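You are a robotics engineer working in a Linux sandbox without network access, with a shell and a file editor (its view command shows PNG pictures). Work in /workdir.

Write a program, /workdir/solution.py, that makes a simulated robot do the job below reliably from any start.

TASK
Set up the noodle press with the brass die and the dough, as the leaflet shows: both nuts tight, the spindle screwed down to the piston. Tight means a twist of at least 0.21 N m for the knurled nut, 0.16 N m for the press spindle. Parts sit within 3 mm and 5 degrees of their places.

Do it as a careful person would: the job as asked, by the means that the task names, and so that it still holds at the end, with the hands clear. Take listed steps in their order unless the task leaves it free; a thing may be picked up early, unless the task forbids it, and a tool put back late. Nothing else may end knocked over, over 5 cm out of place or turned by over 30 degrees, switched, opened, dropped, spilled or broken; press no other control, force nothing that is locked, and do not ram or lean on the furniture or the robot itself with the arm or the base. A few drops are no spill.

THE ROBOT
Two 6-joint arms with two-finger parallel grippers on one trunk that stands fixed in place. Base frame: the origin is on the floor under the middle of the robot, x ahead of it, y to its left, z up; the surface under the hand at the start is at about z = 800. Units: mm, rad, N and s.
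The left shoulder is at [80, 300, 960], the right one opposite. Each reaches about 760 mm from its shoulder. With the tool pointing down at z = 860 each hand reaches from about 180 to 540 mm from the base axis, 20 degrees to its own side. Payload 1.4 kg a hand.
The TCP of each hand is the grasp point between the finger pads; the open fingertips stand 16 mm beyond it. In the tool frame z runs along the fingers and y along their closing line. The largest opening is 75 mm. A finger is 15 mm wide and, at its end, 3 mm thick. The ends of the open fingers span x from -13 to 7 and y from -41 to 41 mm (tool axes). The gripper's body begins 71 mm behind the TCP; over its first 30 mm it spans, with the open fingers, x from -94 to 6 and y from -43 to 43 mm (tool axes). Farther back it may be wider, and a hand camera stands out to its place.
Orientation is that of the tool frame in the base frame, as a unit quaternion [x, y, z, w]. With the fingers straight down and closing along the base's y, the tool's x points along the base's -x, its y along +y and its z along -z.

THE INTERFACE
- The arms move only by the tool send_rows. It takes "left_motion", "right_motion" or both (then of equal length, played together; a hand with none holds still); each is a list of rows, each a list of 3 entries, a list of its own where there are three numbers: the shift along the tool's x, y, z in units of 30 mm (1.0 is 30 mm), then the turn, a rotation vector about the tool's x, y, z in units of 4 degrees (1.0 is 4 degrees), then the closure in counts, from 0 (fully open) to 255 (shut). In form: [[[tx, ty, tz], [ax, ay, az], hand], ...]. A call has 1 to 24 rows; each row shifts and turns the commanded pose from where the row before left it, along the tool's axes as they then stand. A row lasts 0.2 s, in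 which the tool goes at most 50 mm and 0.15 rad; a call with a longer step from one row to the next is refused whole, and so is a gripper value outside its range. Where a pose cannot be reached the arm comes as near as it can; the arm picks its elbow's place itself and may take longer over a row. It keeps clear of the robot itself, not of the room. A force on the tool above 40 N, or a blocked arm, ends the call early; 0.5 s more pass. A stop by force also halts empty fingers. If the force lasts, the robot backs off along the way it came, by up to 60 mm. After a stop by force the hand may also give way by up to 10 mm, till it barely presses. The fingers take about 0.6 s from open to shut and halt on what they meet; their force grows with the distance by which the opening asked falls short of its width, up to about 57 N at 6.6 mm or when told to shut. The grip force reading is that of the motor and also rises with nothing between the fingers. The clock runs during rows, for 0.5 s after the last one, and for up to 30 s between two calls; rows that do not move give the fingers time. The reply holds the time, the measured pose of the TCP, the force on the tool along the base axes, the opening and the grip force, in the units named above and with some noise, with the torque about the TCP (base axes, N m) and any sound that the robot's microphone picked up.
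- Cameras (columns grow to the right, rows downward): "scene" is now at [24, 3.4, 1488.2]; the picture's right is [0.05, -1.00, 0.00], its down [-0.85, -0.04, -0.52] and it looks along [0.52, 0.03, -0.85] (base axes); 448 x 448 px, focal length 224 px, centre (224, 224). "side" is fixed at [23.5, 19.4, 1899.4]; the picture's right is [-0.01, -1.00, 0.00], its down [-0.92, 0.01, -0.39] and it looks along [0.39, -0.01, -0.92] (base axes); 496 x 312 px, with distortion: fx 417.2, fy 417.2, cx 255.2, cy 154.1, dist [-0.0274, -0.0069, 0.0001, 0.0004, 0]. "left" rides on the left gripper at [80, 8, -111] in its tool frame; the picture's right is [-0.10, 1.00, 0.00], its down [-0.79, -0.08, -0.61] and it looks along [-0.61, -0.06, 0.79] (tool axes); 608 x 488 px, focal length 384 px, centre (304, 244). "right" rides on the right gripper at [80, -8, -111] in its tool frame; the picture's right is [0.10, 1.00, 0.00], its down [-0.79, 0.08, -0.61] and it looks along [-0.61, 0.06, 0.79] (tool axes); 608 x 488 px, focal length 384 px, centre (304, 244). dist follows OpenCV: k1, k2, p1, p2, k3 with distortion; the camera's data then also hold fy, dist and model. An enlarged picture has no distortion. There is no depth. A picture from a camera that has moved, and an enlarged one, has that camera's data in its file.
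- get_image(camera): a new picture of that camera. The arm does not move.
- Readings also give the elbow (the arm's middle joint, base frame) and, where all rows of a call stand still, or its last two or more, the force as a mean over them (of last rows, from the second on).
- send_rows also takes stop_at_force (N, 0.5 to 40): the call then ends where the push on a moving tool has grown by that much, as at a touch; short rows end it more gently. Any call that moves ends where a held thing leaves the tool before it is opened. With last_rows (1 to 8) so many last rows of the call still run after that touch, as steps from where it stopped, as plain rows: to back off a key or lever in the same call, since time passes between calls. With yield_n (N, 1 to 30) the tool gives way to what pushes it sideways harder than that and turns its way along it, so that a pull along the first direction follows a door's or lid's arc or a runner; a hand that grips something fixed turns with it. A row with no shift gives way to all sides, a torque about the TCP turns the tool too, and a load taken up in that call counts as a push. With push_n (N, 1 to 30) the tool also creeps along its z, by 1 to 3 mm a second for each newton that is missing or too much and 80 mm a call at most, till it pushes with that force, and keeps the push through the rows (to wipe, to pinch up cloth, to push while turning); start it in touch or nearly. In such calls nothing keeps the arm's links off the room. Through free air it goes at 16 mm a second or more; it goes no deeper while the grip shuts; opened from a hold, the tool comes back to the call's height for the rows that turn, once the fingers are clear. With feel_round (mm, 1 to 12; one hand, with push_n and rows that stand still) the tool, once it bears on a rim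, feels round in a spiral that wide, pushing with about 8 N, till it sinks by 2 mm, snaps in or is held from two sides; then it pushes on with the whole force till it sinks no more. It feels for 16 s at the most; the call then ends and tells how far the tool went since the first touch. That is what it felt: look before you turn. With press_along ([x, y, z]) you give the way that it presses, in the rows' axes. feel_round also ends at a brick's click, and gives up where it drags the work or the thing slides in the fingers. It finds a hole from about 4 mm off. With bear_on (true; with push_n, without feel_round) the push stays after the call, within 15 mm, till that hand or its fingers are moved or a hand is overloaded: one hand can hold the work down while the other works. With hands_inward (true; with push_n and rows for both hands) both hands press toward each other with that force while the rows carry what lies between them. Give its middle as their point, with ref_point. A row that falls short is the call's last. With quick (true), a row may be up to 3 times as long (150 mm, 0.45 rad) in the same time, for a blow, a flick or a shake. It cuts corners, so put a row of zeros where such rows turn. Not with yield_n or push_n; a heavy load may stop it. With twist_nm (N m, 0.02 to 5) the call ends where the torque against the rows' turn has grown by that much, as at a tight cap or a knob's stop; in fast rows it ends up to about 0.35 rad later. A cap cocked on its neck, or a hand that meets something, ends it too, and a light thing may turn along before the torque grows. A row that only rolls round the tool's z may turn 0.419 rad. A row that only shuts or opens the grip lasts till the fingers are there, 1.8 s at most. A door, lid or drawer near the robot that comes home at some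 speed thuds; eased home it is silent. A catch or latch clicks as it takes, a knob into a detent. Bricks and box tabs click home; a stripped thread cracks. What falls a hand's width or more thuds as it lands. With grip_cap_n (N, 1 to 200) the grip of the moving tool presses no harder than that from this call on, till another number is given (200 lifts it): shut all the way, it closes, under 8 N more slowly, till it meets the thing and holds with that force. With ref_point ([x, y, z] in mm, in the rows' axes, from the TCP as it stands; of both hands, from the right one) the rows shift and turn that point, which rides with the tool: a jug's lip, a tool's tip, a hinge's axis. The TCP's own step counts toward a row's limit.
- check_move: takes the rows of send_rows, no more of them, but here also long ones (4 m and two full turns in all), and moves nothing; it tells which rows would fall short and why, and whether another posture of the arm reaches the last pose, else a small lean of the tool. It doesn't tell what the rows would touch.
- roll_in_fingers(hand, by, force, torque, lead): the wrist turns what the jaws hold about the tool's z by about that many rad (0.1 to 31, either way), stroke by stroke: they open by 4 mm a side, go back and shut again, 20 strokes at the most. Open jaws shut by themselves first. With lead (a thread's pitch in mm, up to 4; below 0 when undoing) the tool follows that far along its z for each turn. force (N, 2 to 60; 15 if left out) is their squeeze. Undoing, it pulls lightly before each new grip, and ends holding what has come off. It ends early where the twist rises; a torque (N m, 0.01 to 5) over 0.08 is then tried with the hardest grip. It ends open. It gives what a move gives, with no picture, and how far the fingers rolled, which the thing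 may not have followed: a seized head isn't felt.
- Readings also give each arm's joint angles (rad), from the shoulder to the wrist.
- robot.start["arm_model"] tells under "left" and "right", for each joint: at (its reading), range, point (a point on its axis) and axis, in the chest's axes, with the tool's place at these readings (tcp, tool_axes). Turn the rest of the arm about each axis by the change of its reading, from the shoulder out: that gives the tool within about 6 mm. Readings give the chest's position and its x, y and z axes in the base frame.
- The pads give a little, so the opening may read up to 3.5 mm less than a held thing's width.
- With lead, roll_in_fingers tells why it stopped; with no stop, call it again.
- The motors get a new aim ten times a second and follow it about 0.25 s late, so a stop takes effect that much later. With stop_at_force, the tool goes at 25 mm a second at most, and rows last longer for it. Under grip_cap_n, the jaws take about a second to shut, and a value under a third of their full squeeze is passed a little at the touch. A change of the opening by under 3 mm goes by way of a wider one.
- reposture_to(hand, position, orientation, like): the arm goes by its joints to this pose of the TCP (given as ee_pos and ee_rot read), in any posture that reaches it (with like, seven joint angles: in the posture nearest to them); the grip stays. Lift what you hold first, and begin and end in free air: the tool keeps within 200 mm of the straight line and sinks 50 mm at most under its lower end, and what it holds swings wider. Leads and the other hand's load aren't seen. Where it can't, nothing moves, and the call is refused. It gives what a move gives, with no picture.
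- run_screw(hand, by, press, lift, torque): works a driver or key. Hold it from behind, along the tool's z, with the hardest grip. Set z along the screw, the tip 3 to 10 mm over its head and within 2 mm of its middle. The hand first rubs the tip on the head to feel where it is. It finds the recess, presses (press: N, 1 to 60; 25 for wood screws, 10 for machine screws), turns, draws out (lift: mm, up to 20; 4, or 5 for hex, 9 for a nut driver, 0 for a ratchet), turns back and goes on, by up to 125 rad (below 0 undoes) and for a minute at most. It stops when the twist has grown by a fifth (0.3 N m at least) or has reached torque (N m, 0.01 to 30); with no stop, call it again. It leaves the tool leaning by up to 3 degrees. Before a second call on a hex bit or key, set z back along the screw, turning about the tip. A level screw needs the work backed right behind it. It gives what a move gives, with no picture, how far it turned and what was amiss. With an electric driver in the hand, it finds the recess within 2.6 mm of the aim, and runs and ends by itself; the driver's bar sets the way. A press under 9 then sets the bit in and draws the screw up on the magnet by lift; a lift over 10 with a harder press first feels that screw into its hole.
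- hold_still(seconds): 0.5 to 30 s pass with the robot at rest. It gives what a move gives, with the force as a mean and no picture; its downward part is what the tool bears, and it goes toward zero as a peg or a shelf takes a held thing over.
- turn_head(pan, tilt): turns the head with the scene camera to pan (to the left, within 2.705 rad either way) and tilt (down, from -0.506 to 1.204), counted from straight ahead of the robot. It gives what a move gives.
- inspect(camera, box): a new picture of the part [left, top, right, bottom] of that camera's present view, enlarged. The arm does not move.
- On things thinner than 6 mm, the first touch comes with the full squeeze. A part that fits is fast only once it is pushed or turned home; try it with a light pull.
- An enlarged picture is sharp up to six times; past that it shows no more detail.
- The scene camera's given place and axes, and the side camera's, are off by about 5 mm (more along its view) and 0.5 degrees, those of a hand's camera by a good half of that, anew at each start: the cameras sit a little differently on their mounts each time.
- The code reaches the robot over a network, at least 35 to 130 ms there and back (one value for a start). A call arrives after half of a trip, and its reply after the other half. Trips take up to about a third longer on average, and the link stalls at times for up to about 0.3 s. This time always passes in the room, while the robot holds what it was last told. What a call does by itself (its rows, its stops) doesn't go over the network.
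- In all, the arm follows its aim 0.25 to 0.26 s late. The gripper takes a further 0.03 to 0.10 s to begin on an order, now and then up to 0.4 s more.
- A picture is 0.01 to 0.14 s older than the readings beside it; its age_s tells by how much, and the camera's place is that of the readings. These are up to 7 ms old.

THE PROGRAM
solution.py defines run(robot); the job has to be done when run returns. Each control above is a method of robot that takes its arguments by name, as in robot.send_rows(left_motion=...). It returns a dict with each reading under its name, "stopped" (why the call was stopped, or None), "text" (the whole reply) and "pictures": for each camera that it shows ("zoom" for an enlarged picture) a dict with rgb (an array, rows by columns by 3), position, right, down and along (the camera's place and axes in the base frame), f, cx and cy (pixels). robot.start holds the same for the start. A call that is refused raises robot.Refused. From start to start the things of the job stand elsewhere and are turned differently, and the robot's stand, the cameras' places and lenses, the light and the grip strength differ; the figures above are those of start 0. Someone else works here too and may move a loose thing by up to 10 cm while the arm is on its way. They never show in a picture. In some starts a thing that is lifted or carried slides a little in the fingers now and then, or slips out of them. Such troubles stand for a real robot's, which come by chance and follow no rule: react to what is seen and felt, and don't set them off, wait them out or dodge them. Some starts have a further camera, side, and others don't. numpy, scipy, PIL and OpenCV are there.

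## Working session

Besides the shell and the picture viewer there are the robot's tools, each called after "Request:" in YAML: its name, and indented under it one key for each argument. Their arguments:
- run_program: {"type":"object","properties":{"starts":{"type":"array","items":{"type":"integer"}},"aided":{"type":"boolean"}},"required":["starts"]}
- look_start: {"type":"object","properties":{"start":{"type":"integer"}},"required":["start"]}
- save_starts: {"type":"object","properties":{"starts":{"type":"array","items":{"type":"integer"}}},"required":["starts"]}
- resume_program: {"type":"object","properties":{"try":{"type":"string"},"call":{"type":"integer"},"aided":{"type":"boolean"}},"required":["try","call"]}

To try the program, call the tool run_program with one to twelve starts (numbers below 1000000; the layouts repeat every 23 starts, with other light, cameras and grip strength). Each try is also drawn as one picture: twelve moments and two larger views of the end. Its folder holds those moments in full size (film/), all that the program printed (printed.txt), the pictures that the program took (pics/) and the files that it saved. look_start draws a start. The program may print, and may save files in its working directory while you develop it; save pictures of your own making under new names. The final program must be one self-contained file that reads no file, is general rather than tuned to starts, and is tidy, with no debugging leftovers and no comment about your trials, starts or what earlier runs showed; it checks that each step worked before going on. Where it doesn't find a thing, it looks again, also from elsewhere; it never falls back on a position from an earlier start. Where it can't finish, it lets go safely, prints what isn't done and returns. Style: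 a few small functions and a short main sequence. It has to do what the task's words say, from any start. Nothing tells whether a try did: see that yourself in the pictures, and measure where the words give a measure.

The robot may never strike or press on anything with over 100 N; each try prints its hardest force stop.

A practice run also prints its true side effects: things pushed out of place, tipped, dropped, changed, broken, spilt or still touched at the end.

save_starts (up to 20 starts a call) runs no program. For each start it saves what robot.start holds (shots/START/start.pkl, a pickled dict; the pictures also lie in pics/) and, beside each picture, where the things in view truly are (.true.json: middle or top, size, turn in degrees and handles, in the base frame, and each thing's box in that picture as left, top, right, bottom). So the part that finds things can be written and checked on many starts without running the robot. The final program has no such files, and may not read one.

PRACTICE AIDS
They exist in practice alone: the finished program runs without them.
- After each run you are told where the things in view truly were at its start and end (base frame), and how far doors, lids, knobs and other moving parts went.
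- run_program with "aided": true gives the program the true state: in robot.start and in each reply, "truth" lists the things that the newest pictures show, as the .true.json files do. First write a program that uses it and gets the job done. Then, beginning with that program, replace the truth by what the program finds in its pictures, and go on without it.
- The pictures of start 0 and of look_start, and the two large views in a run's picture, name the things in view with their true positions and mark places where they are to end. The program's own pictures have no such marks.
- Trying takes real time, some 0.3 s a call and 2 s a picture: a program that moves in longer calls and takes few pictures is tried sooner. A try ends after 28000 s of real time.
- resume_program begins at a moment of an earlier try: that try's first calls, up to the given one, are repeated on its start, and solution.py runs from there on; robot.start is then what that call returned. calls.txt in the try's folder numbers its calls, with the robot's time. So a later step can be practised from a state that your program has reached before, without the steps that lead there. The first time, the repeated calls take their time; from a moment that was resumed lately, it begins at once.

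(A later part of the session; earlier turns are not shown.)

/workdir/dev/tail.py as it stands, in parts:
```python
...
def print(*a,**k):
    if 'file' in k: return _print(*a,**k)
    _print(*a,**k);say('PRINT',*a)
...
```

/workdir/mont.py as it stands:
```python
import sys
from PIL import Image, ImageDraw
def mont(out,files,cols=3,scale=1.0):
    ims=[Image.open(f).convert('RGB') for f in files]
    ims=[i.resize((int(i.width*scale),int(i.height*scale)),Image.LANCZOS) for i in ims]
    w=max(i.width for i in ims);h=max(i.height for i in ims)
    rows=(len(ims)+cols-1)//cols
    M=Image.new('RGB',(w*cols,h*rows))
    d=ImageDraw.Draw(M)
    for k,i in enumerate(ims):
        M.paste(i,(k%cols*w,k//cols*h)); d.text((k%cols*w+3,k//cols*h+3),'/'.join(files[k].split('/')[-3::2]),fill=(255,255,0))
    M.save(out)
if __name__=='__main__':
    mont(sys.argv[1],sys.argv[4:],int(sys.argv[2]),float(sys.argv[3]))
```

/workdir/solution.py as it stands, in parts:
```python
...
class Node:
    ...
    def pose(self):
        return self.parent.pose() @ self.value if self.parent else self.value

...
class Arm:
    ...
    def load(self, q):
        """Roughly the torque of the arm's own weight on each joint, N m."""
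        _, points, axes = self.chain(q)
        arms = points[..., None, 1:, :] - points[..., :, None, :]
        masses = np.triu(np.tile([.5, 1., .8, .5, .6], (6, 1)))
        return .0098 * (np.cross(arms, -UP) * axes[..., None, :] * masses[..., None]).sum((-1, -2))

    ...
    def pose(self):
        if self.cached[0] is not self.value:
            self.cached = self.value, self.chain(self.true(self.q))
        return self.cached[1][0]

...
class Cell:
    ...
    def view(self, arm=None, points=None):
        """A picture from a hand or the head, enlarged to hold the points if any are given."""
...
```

View /workdir/v/a.png

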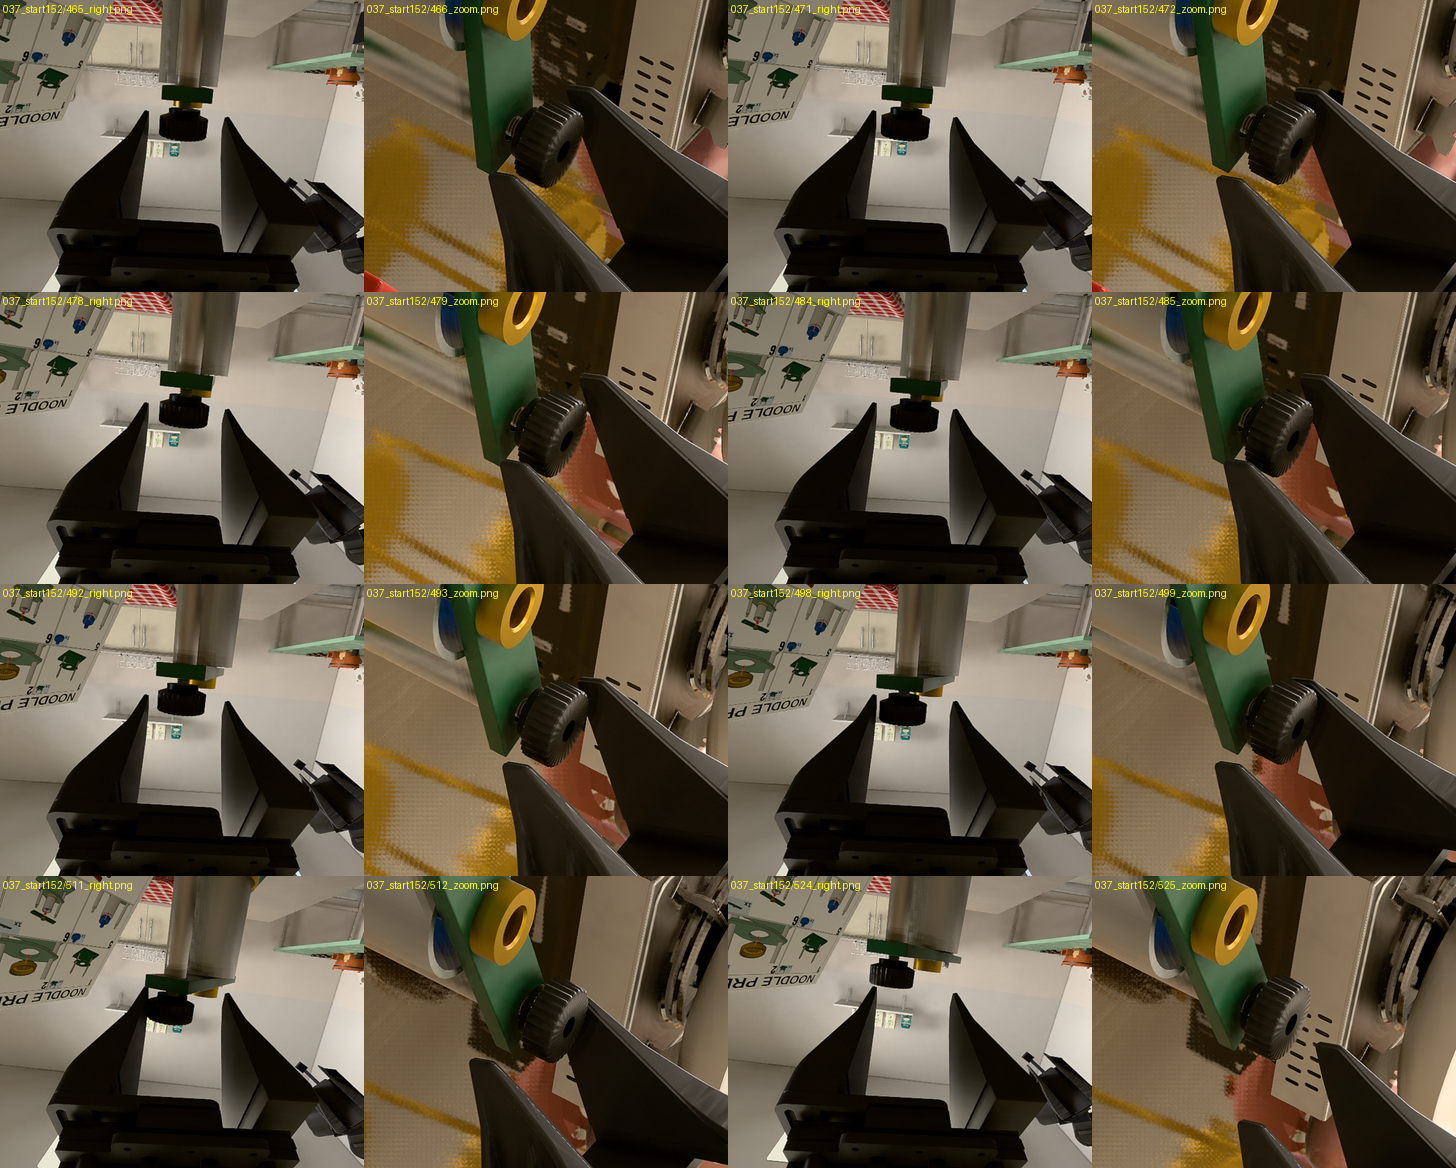

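```bash
cd /workdir && ls shots | head -3; timeout 100 python3 - <<'E'
import runpy,pickle,glob,time,numpy as np
class R: pass
for p in sorted(glob.glob('shots/*/start.pkl'))[:2]:
  for f in ('dev/solution_037.py','solution.py'):
    G=runpy.run_path(f); r=R(); r.start=pickle.load(open(p,'rb'))
    r.turn_head=lambda **k:None; r.get_image=lambda camera:r.start
    t=time.time(); c=G['Cell'](r); v=c.view()
    ok=G['locate'](c,v,c.parts['stand'])
    print(p,f,round(time.time()-t,2),ok,c.parts['stand'].pose()[:3,3].round(1),round(c.parts['stand'].share,2),c.arms[0].camera.value[:3,3].round(2))
E
```

```text
0
1
10
shots/0/start.pkl dev/solution_037.py 4.61 True [442.7  24.2 799.9] 0.59 [  80.59    8.31 -112.93]
shots/0/start.pkl solution.py 5.11 True [442.7  24.2 800. ] 0.59 [  80.58    8.32 -112.91]
shots/1/start.pkl dev/solution_037.py 5.16 True [455.1 109.6 799.9] 0.72 [  81.93    6.26 -111.97]
shots/1/start.pkl solution.py 5.12 True [455.1 109.6 799.9] 0.71 [  81.93    6.27 -111.97]
```

Request:
run_program:
  starts: [142,143,144,145,146,147,149,151,154,155,175]

```text
start 142: the program ran to its end; ended at 1559 s after 993 calls; force stops 0; side effects: none; picture: runs/038_start142/film.png
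truly, at the start (base frame, mm): press stand middle [437.0, -30.0, 895.0], turned -105.0 degrees; round noodle die middle [353.0, 343.0, 810.0], turned -136.0 degrees; press barrel middle [584.0, 105.0, 842.0], turned 63.0 degrees; rice dough roll middle [461.0, 224.0, 832.0], turned -88.0 degrees; press piston middle [520.0, 356.0, 817.0], turned -31.0 degrees; press yoke middle [346.0, -308.0, 809.0], turned 81.0 degrees; knurled nut middle [390.0, -186.0, 808.0], turned 68.0 degrees; knurled nut middle [288.0, 83.0, 808.0], turned -48.0 degrees; press spindle middle [630.0, -157.0, 854.0], turned -84.0 degrees; flat noodle die middle [350.0, 205.0, 810.0], turned -90.0 degrees; dough board middle [445.0, 197.0, 804.0], turned -75.0 degrees; spindle block middle [630.0, -157.0, 822.0], turned -99.0 degrees; steel bowl middle [590.0, -545.0, 830.0], turned 90.0 degrees; leaflet middle [761.0, 136.0, 933.0], turned -83.0 degrees; tea towel middle [700.0, 568.0, 803.0]; round chopping block middle [470.0, -710.0, 825.0], turned 90.0 degrees
truly, at the end (base frame, mm): press stand middle [437.0, -30.0, 895.0], turned -106.0 degrees; round noodle die middle [437.0, -30.0, 889.0], turned 107.0 degrees; press barrel middle [436.0, -29.0, 931.0], turned 28.0 degrees; rice dough roll middle [435.0, -28.0, 913.0], turned -175.0 degrees; press piston middle [436.0, -29.0, 954.0], turned -86.0 degrees; press yoke middle [438.0, -29.0, 984.0], turned 75.0 degrees; knurled nut middle [419.0, -95.0, 991.0], turned 21.0 degrees; knurled nut middle [456.0, 36.0, 991.0], turned -63.0 degrees; press spindle middle [438.0, -29.0, 1015.0], turned -36.0 degrees; flat noodle die middle [350.0, 205.0, 810.0], turned -90.0 degrees; dough board middle [445.0, 197.0, 804.0], turned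 -75.0 degrees
truly, parts that move: shiny gas stove cartridge lid turns from 0 (shut) to 105 (open) degrees: -0 at the start, -0 to -0 on the way, -0 at the end
trouble: the left hand cannot reach
the nut is tight: the twist read 0.51 N m
the second nut is tight: the twist read 0.53 N m
the spindle is tight: the twist read 0.62 N m

start 143: the program ran to its end; ended at 1697 s after 1076 calls; force stops 0; side effects: none; picture: runs/038_start143/film.png
truly, at the start (base frame, mm): press stand middle [506.0, 7.0, 895.0], turned 176.0 degrees; round noodle die middle [317.0, 431.0, 810.0], turned 70.0 degrees; press barrel middle [494.0, 245.0, 842.0], turned 99.0 degrees; rice dough roll middle [539.0, 343.0, 824.0], turned -87.0 degrees; press piston middle [277.0, 163.0, 817.0], turned -54.0 degrees; press yoke middle [342.0, -250.0, 809.0], turned -38.0 degrees; knurled nut middle [398.0, -105.0, 808.0], turned -111.0 degrees; knurled nut middle [335.0, -97.0, 808.0], turned -175.0 degrees; press spindle middle [541.0, -156.0, 854.0], turned -80.0 degrees; flat noodle die middle [350.0, 255.0, 810.0], turned -90.0 degrees; dough board middle [460.0, 360.0, 804.0], turned -86.0 degrees; spindle block middle [541.0, -156.0, 822.0], turned -95.0 degrees; steel bowl middle [590.0, -495.0, 830.0], turned 90.0 degrees; leaflet middle [726.0, 195.0, 933.0], turned -92.0 degrees; round chopping block middle [470.0, -660.0, 825.0], turned 90.0 degrees; chilli powder jar lid middle [650.0, -665.0, 864.0], turned 110.0 degrees
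truly, at the end (base frame, mm): press stand middle [505.0, 7.0, 895.0], turned 175.0 degrees; round noodle die middle [505.0, 7.0, 889.0], turned -8.0 degrees; press barrel middle [504.0, 7.0, 931.0], turned 74.0 degrees; rice dough roll middle [503.0, 6.0, 913.0], turned -134.0 degrees; press piston middle [504.0, 7.0, 954.0], turned -88.0 degrees; press yoke middle [505.0, 7.0, 984.0], turned -5.0 degrees; knurled nut middle [573.0, 1.0, 991.0], turned -143.0 degrees; knurled nut middle [437.0, 12.0, 991.0], turned 161.0 degrees; press spindle middle [505.0, 7.0, 1015.0], turned -36.0 degrees; flat noodle die middle [350.0, 255.0, 810.0], turned -90.0 degrees; dough board middle [460.0, 360.0, 804.0], turned -86.0 degrees; spindle block middle [539.0, -157.0, 822.0], turned -95.0 degrees
the nut is tight: the twist read 0.51 N m
the second nut is tight: the twist read 0.53 N m
the spindle is tight: the twist read 0.78 N m

start 144: the program ran to its end; ended at 2035 s after 1252 calls; force stops 0; side effects: none; picture: runs/038_start144/film.png
truly, at the start (base frame, mm): press stand middle [441.0, -59.0, 895.0], turned -78.0 degrees; round noodle die middle [526.0, 123.0, 810.0], turned 171.0 degrees; press barrel middle [422.0, 98.0, 842.0], turned 66.0 degrees; rice dough roll middle [267.0, -40.0, 824.0], turned -89.0 degrees; press piston middle [493.0, 213.0, 817.0], turned -173.0 degrees; press yoke middle [328.0, -378.0, 809.0], turned 118.0 degrees; knurled nut middle [368.0, -198.0, 808.0], turned -15.0 degrees; knurled nut middle [533.0, -206.0, 808.0], turned -62.0 degrees; press spindle middle [566.0, -290.0, 854.0], turned -82.0 degrees; dough board middle [410.0, 210.0, 804.0], turned -86.0 degrees; spindle block middle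 [566.0, -290.0, 822.0], turned -97.0 degrees; flat noodle die middle [300.0, 105.0, 810.0], turned -90.0 degrees; tea towel middle [650.0, 468.0, 803.0]; steel bowl middle [540.0, -645.0, 830.0], turned 90.0 degrees; leaflet middle [699.0, 43.0, 933.0], turned -96.0 degrees
truly, at the end (base frame, mm): press stand middle [437.0, -65.0, 895.0], turned -73.0 degrees; round noodle die middle [437.0, -65.0, 889.0], turned 142.0 degrees; press barrel middle [437.0, -65.0, 931.0], turned 52.0 degrees; rice dough roll middle [436.0, -66.0, 913.0], turned -103.0 degrees; press piston middle [437.0, -66.0, 954.0], turned 153.0 degrees; press yoke middle [436.0, -65.0, 984.0], turned 107.0 degrees; knurled nut middle [418.0, 0.0, 991.0], turned -41.0 degrees; knurled nut middle [456.0, -130.0, 991.0], turned -66.0 degrees; press spindle middle [436.0, -65.0, 1015.0], turned -39.0 degrees; flat noodle die middle [300.0, 105.0, 810.0], turned -90.0 degrees; dough board middle [410.0, 210.0, 804.0], turned -86.0 degrees; spindle block middle [563.0, -291.0, 822.0], turned -97.0 degrees
truly, parts that move: shiny gas stove cartridge lid turns from 0 (shut) to 105 (open) degrees: -0 at the start, -0 to -0 on the way, -0 at the end
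trouble: the die slipped out
the nut is tight: the twist read 0.58 N m
the second nut is tight: the twist read 0.57 N m
trouble: the spindle slipped out
trouble: the spindle does not take on its thread
the spindle is tight: the twist read 0.87 N m

start 145: the program ran to its end; ended at 1736 s after 1096 calls; force stops 0; side effects: none; picture: runs/038_start145/film.png
truly, at the start (base frame, mm): press stand middle [527.0, -120.0, 895.0], turned 20.0 degrees; round noodle die middle [440.0, 293.0, 810.0], turned 18.0 degrees; press barrel middle [426.0, 208.0, 842.0], turned -100.0 degrees; rice dough roll middle [639.0, 80.0, 824.0], turned -105.0 degrees; press piston middle [505.0, 60.0, 817.0], turned 152.0 degrees; press yoke middle [501.0, -339.0, 809.0], turned 97.0 degrees; knurled nut middle [369.0, -109.0, 808.0], turned 8.0 degrees; knurled nut middle [377.0, -412.0, 808.0], turned -133.0 degrees; press spindle middle [649.0, -366.0, 854.0], turned -103.0 degrees; dough board middle [510.0, 160.0, 804.0], turned -86.0 degrees; flat noodle die middle [400.0, 55.0, 810.0], turned -90.0 degrees; round chopping block middle [520.0, -860.0, 825.0], turned 90.0 degrees; steel bowl middle [640.0, -695.0, 830.0], turned 90.0 degrees; tea towel middle [750.0, 418.0, 803.0]; spindle block middle [649.0, -366.0, 822.0], turned -118.0 degrees
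truly, at the end (base frame, mm): press stand middle [527.0, -120.0, 895.0], turned 20.0 degrees; round noodle die middle [526.0, -120.0, 889.0], turned -52.0 degrees; press barrel middle [526.0, -119.0, 931.0], turned 179.0 degrees; rice dough roll middle [526.0, -117.0, 913.0], turned -129.0 degrees; press piston middle [525.0, -119.0, 954.0], turned 133.0 degrees; press yoke middle [527.0, -119.0, 984.0], turned -160.0 degrees; knurled nut middle [591.0, -97.0, 991.0], turned -89.0 degrees; knurled nut middle [463.0, -143.0, 991.0], turned -144.0 degrees; press spindle middle [527.0, -119.0, 1015.0], turned -45.0 degrees; dough board middle [510.0, 160.0, 804.0], turned -86.0 degrees; flat noodle die middle [400.0, 55.0, 810.0], turned -90.0 degrees
truly, parts that move: shiny gas stove cartridge lid turns from 0 (shut) to 105 (open) degrees: -0 at the start, -0 to -0 on the way, -0 at the end
the nut is tight: the twist read 0.61 N m
the second nut is tight: the twist read 0.52 N m
the spindle is tight: the twist read 0.74 N m

start 146: the program ran to its end; ended at 1478 s after 959 calls; force stops 0; side effects: none; picture: runs/038_start146/film.png
truly, at the start (base frame, mm): press stand middle [433.0, -30.0, 895.0], turned 0.0 degrees; round noodle die middle [257.0, 334.0, 810.0], turned -122.0 degrees; press barrel middle [495.0, 105.0, 842.0], turned -79.0 degrees; rice dough roll middle [386.0, 333.0, 824.0], turned 94.0 degrees; press piston middle [419.0, 132.0, 817.0], turned -93.0 degrees; press yoke middle [304.0, -229.0, 809.0], turned 77.0 degrees; knurled nut middle [487.0, -449.0, 808.0], turned -146.0 degrees; knurled nut middle [604.0, -374.0, 808.0], turned -39.0 degrees; press spindle middle [479.0, -291.0, 854.0],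 turned -40.0 degrees; spindle block middle [479.0, -291.0, 822.0], turned -55.0 degrees; dough board middle [410.0, 210.0, 804.0], turned -86.0 degrees; flat noodle die middle [300.0, 105.0, 810.0], turned -90.0 degrees; tea towel middle [650.0, 468.0, 803.0]; steel bowl middle [540.0, -645.0, 830.0], turned 90.0 degrees; leaflet middle [672.0, -14.0, 933.0], turned -87.0 degrees
truly, at the end (base frame, mm): press stand middle [433.0, -30.0, 895.0], turned 0.0 degrees; round noodle die middle [432.0, -30.0, 889.0], turned -163.0 degrees; press barrel middle [432.0, -29.0, 931.0], turned -99.0 degrees; rice dough roll middle [432.0, -28.0, 913.0], turned 45.0 degrees; press piston middle [432.0, -30.0, 954.0], turned -104.0 degrees; press yoke middle [433.0, -30.0, 984.0], turned 180.0 degrees; knurled nut middle [501.0, -30.0, 991.0], turned -143.0 degrees; knurled nut middle [365.0, -30.0, 991.0], turned -40.0 degrees; press spindle middle [433.0, -30.0, 1015.0], turned -31.0 degrees; spindle block middle [478.0, -290.0, 822.0], turned -55.0 degrees; flat noodle die middle [300.0, 105.0, 810.0], turned -90.0 degrees; dough board middle [410.0, 210.0, 804.0], turned -86.0 degrees
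truly, parts that move: shiny gas stove cartridge lid turns from 0 (shut) to 105 (open) degrees: -0 at the start, -0 to -0 on the way, -0 at the end
trouble: the right hand finds no free way
the nut is tight: the twist read 0.52 N m
the second nut is tight: the twist read 0.52 N m
the spindle is tight: the twist read 0.57 N m

start 147: the program ran to its end; ended at 1521 s after 956 calls; force stops 0; side effects: none; picture: runs/038_start147/film.png
truly, at the start (base frame, mm): press stand middle [442.0, -144.0, 895.0], turned 176.0 degrees; round noodle die middle [596.0, 187.0, 810.0], turned -95.0 degrees; press barrel middle [472.0, 68.0, 842.0], turned 125.0 degrees; rice dough roll middle [274.0, 106.0, 824.0], turned 123.0 degrees; press piston middle [395.0, -17.0, 817.0], turned 28.0 degrees; press yoke middle [352.0, -414.0, 809.0], turned -159.0 degrees; knurled nut middle [611.0, -308.0, 808.0], turned -134.0 degrees; knurled nut middle [286.0, -280.0, 808.0], turned 54.0 degrees; press spindle middle [498.0, -316.0, 854.0], turned -91.0 degrees; spindle block middle [498.0, -316.0, 822.0], turned -106.0 degrees; dough board middle [460.0, 210.0, 804.0], turned -86.0 degrees; flat noodle die middle [350.0, 105.0, 810.0], turned -90.0 degrees; tea towel middle [700.0, 468.0, 803.0]; steel bowl middle [590.0, -645.0, 830.0], turned 90.0 degrees
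truly, at the end (base frame, mm): press stand middle [441.0, -144.0, 895.0], turned 176.0 degrees; round noodle die middle [441.0, -144.0, 889.0], turned -174.0 degrees; press barrel middle [441.0, -144.0, 931.0], turned 108.0 degrees; rice dough roll middle [439.0, -144.0, 913.0], turned 98.0 degrees; press piston middle [441.0, -143.0, 954.0], turned 16.0 degrees; press yoke middle [442.0, -144.0, 984.0], turned -4.0 degrees; knurled nut middle [509.0, -148.0, 991.0], turned -132.0 degrees; knurled nut middle [374.0, -139.0, 991.0], turned 113.0 degrees; press spindle middle [442.0, -144.0, 1015.0], turned -45.0 degrees; flat noodle die middle [350.0, 105.0, 810.0], turned -90.0 degrees; dough board middle [460.0, 210.0, 804.0], turned -86.0 degrees; spindle block middle [498.0, -316.0, 822.0], turned -106.0 degrees
truly, parts that move: shiny gas stove cartridge lid turns from 0 (shut) to 105 (open) degrees: -0 at the start, -0 to -0 on the way, -0 at the end
trouble: the piston slipped out
trouble: the yoke is not where it was
the nut is tight: the twist read 0.55 N m
the second nut is tight: the twist read 0.57 N m
the spindle is tight: the twist read 0.66 N m

start 149: the program ran to its end; ended at 1587 s after 988 calls; force stops 0; side effects: none; picture: runs/038_start149/film.png
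truly, at the start (base frame, mm): press stand middle [464.0, -74.0, 895.0], turned 114.0 degrees; round noodle die middle [225.0, 18.0, 810.0], turned 152.0 degrees; press barrel middle [506.0, 157.0, 842.0], turned 28.0 degrees; rice dough roll middle [285.0, 299.0, 824.0], turned 51.0 degrees; press piston middle [328.0, -50.0, 817.0], turned 8.0 degrees; press yoke middle [310.0, -342.0, 809.0], turned 39.0 degrees; knurled nut middle [369.0, 91.0, 808.0], turned -5.0 degrees; knurled nut middle [311.0, -171.0, 808.0], turned -157.0 degrees; press spindle middle [556.0, -274.0, 854.0], turned -66.0 degrees; dough board middle [410.0, 210.0, 804.0], turned -86.0 degrees; spindle block middle [556.0, -274.0, 822.0], turned -81.0 degrees; flat noodle die middle [300.0, 105.0, 810.0], turned -90.0 degrees; tea towel middle [650.0, 468.0, 803.0]; steel bowl middle [540.0, -645.0, 830.0], turned 90.0 degrees; leaflet middle [683.0, 2.0, 933.0], turned -93.0 degrees
truly, at the end (base frame, mm): press stand middle [464.0, -74.0, 895.0], turned 114.0 degrees; round noodle die middle [464.0, -74.0, 889.0], turned 97.0 degrees; press barrel middle [464.0, -73.0, 931.0], turned 12.0 degrees; rice dough roll middle [463.0, -73.0, 913.0], turned 89.0 degrees; press piston middle [464.0, -73.0, 954.0], turned 1.0 degrees; press yoke middle [464.0, -73.0, 984.0], turned 114.0 degrees; knurled nut middle [437.0, -11.0, 991.0], turned -55.0 degrees; knurled nut middle [492.0, -136.0, 991.0], turned -155.0 degrees; press spindle middle [464.0, -73.0, 1015.0], turned -38.0 degrees; dough board middle [410.0, 210.0, 804.0], turned -86.0 degrees; flat noodle die middle [300.0, 105.0, 810.0], turned -90.0 degrees; spindle block middle [554.0, -274.0, 822.0], turned -81.0 degrees
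truly, parts that move: shiny gas stove cartridge lid turns from 0 (shut) to 105 (open) degrees: -0 at the start, -0 to -0 on the way, -0 at the end
the nut is tight: the twist read 0.57 N m
the second nut is tight: the twist read 0.60 N m
the spindle is tight: the twist read 0.43 N m

start 151: the program ran to its end; ended at 1372 s after 885 calls; force stops 0; side effects: none; picture: runs/038_start151/film.png
truly, at the start (base frame, mm): press stand middle [401.0, -53.0, 895.0], turned 92.0 degrees; round noodle die middle [555.0, 236.0, 810.0], turned 151.0 degrees; press barrel middle [468.0, -220.0, 842.0], turned 3.0 degrees; rice dough roll middle [293.0, 203.0, 824.0], turned -82.0 degrees; press piston middle [520.0, -104.0, 817.0], turned 90.0 degrees; press yoke middle [382.0, -279.0, 809.0], turned -87.0 degrees; knurled nut middle [297.0, -252.0, 808.0], turned 75.0 degrees; knurled nut middle [460.0, -297.0, 808.0], turned -51.0 degrees; press spindle middle [572.0, -304.0, 854.0], turned -64.0 degrees; dough board middle [460.0, 210.0, 804.0], turned -86.0 degrees; spindle block middle [572.0, -304.0, 822.0], turned -79.0 degrees; flat noodle die middle [350.0, 105.0, 810.0], turned -90.0 degrees; tea towel middle [700.0, 468.0, 803.0]; steel bowl middle [590.0, -645.0, 830.0], turned 90.0 degrees; leaflet middle [712.0, 26.0, 933.0], turned -91.0 degrees
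truly, at the end (base frame, mm): press stand middle [400.0, -53.0, 895.0], turned 92.0 degrees; round noodle die middle [400.0, -54.0, 889.0], turned 92.0 degrees; press barrel middle [400.0, -54.0, 931.0], turned 24.0 degrees; rice dough roll middle [398.0, -53.0, 913.0], turned -39.0 degrees; press piston middle [399.0, -54.0, 954.0], turned 92.0 degrees; press yoke middle [400.0, -53.0, 984.0], turned -88.0 degrees; knurled nut middle [399.0, 14.0, 991.0], turned -21.0 degrees; knurled nut middle [402.0, -121.0, 991.0], turned -79.0 degrees; press spindle middle [400.0, -53.0, 1015.0], turned -35.0 degrees; flat noodle die middle [350.0, 105.0, 810.0], turned -90.0 degrees; dough board middle [460.0, 210.0, 804.0], turned -86.0 degrees; spindle block middle [570.0, -303.0, 822.0], turned -79.0 degrees
truly, parts that move: shiny gas stove cartridge lid turns from 0 (shut) to 105 (open) degrees: -0 at the start, -0 to -0 on the way, -0 at the end
the nut is tight: the twist read 0.49 N m
the second nut is tight: the twist read 0.49 N m
the spindle is tight: the twist read 0.49 N m

start 154: the program ran to its end; ended at 1414 s after 894 calls; force stops 0; side effects: none; picture: runs/038_start154/film.png
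truly, at the start (base frame, mm): press stand middle [448.0, 50.0, 895.0], turned 178.0 degrees; round noodle die middle [436.0, 206.0, 810.0], turned -65.0 degrees; press barrel middle [498.0, 390.0, 842.0], turned -71.0 degrees; rice dough roll middle [403.0, 419.0, 824.0], turned 60.0 degrees; press piston middle [415.0, -90.0, 817.0], turned -132.0 degrees; press yoke middle [303.0, -217.0, 809.0], turned 74.0 degrees; knurled nut middle [291.0, 29.0, 808.0], turned 92.0 degrees; knurled nut middle [314.0, -46.0, 808.0], turned 169.0 degrees; press spindle middle [527.0, -171.0, 854.0], turned -69.0 degrees; dough board middle [410.0, 310.0, 804.0], turned -86.0 degrees; flat noodle die middle [300.0, 205.0, 810.0], turned -90.0 degrees; spindle block middle [527.0, -171.0, 822.0], turned -84.0 degrees; leaflet middle [658.0, 173.0, 933.0], turned -88.0 degrees; steel bowl middle [540.0, -545.0, 830.0], turned 90.0 degrees; tea towel middle [650.0, 568.0, 803.0]
truly, at the end (base frame, mm): press stand middle [448.0, 49.0, 895.0], turned 178.0 degrees; round noodle die middle [448.0, 49.0, 889.0], turned -62.0 degrees; press barrel middle [447.0, 50.0, 931.0], turned -113.0 degrees; rice dough roll middle [448.0, 50.0, 913.0], turned 8.0 degrees; press piston middle [448.0, 51.0, 954.0], turned -125.0 degrees; press yoke middle [448.0, 50.0, 984.0], turned 178.0 degrees; knurled nut middle [380.0, 52.0, 991.0], turned 48.0 degrees; knurled nut middle [516.0, 47.0, 991.0], turned 136.0 degrees; press spindle middle [448.0, 50.0, 1015.0], turned -34.0 degrees; flat noodle die middle [300.0, 205.0, 810.0], turned -90.0 degrees; dough board middle [410.0, 310.0, 804.0], turned -86.0 degrees; spindle block middle [527.0, -171.0, 822.0], turned -84.0 degrees
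truly, parts that move: shiny gas stove cartridge lid turns from 0 (shut) to 105 (open) degrees: -0 at the start, -0 to -0 on the way, -0 at the end
the nut is tight: the twist read 0.55 N m
the second nut is tight: the twist read 0.51 N m
the spindle is tight: the twist read 0.66 N m

start 155: the program ran to its end; ended at 1623 s after 991 calls; force stops 0; side effects: none; picture: runs/038_start155/film.png
truly, at the start (base frame, mm): press stand middle [471.0, -12.0, 895.0], turned -105.0 degrees; round noodle die middle [341.0, 248.0, 810.0], turned -166.0 degrees; press barrel middle [577.0, 138.0, 842.0], turned -86.0 degrees; rice dough roll middle [545.0, 225.0, 824.0], turned 179.0 degrees; press piston middle [429.0, 164.0, 817.0], turned -54.0 degrees; press yoke middle [395.0, -341.0, 809.0], turned 123.0 degrees; knurled nut middle [316.0, -33.0, 808.0], turned 10.0 degrees; knurled nut middle [411.0, -197.0, 808.0], turned -20.0 degrees; press spindle middle [491.0, -177.0, 854.0], turned -81.0 degrees; dough board middle [460.0, 260.0, 804.0], turned -86.0 degrees; spindle block middle [491.0, -177.0, 822.0], turned -96.0 degrees; flat noodle die middle [350.0, 155.0, 810.0], turned -90.0 degrees; steel bowl middle [590.0, -595.0, 830.0], turned 90.0 degrees; tea towel middle [700.0, 518.0, 803.0]; leaflet middle [739.0, 28.0, 933.0], turned -90.0 degrees
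truly, at the end (base frame, mm): press stand middle [472.0, -12.0, 895.0], turned -105.0 degrees; round noodle die middle [471.0, -12.0, 889.0], turned 100.0 degrees; press barrel middle [471.0, -12.0, 931.0], turned -91.0 degrees; rice dough roll middle [472.0, -12.0, 913.0], turned 155.0 degrees; press piston middle [471.0, -13.0, 954.0], turned -70.0 degrees; press yoke middle [472.0, -12.0, 984.0], turned 75.0 degrees; knurled nut middle [490.0, 53.0, 991.0], turned -15.0 degrees; knurled nut middle [454.0, -78.0, 991.0], turned -69.0 degrees; press spindle middle [472.0, -12.0, 1015.0], turned -31.0 degrees; flat noodle die middle [350.0, 155.0, 810.0], turned -90.0 degrees; dough board middle [460.0, 260.0, 804.0], turned -86.0 degrees; spindle block middle [488.0, -178.0, 822.0], turned -95.0 degrees
the nut is tight: the twist read 0.48 N m
the second nut is tight: the twist read 0.51 N m
the spindle is tight: the twist read 0.75 N m

start 175: the program ran to its end; ended at 1679 s after 1010 calls; force stops 0; side effects: none; picture: runs/038_start175/film.png
truly, at the start (base frame, mm): press stand middle [531.0, 100.0, 895.0], turned -91.0 degrees; round noodle die middle [366.0, 374.0, 810.0], turned -148.0 degrees; press barrel middle [398.0, 88.0, 842.0], turned 150.0 degrees; rice dough roll middle [586.0, 315.0, 824.0], turned -127.0 degrees; press piston middle [394.0, -1.0, 817.0], turned -120.0 degrees; press yoke middle [414.0, -200.0, 809.0], turned 104.0 degrees; knurled nut middle [332.0, -77.0, 808.0], turned -148.0 degrees; knurled nut middle [347.0, -289.0, 808.0], turned -91.0 degrees; press spindle middle [558.0, -169.0, 854.0], turned -63.0 degrees; flat noodle die middle [400.0, 205.0, 810.0], turned -90.0 degrees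; dough board middle [510.0, 310.0, 804.0], turned -86.0 degrees; spindle block middle [558.0, -169.0, 822.0], turned -78.0 degrees; steel bowl middle [640.0, -545.0, 830.0], turned 90.0 degrees; leaflet middle [795.0, 137.0, 933.0], turned -70.0 degrees; round chopping block middle [520.0, -710.0, 825.0], turned 90.0 degrees
truly, at the end (base frame, mm): press stand middle [539.0, 96.0, 895.0], turned -86.0 degrees; round noodle die middle [539.0, 96.0, 889.0], turned 126.0 degrees; press barrel middle [538.0, 95.0, 931.0], turned 144.0 degrees; rice dough roll middle [539.0, 95.0, 913.0], turned -122.0 degrees; press piston middle [538.0, 96.0, 954.0], turned -95.0 degrees; press yoke middle [538.0, 96.0, 984.0], turned 94.0 degrees; knurled nut middle [534.0, 164.0, 991.0], turned -165.0 degrees; knurled nut middle [544.0, 28.0, 991.0], turned -171.0 degrees; press spindle middle [538.0, 96.0, 1015.0], turned -32.0 degrees; flat noodle die middle [400.0, 205.0, 810.0], turned -90.0 degrees; dough board middle [510.0, 310.0, 804.0], turned -86.0 degrees; spindle block middle [556.0, -169.0, 822.0], turned -78.0 degrees
trouble: the dough is not where it was
the nut is tight: the twist read 0.51 N m
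the second nut is tight: the twist read 0.49 N m
the spindle is tight: the twist read 0.65 N m
```

```bash
cd /workdir && cmp solution.py runs/038_start175/solution.py && echo same && python3 - <<'E'
import glob,os
from mont import mont
n=lambda f:int(os.path.basename(f).split('_')[0])
mont('v/a.png',[max(glob.glob(d+'/pics/*.png'),key=n) for d in sorted(glob.glob('runs/038_*'))],4,.5)
E
```

```text
same
```

View /workdir/v/a.png

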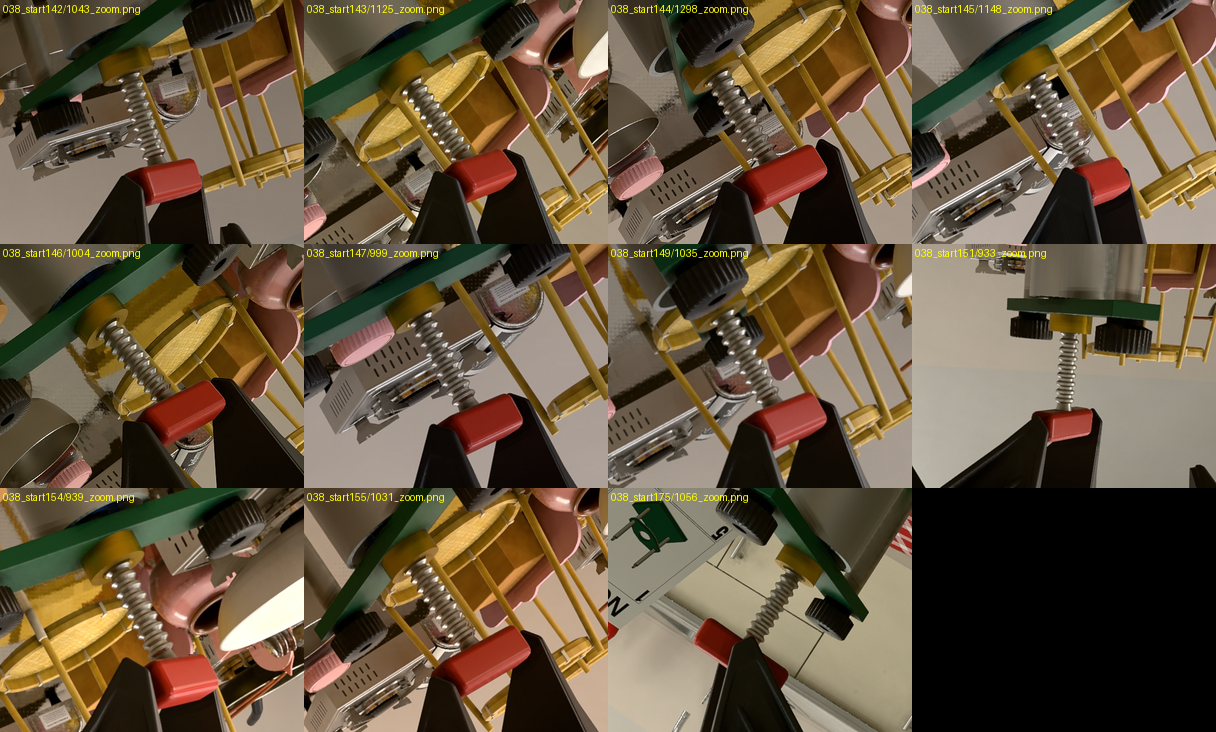

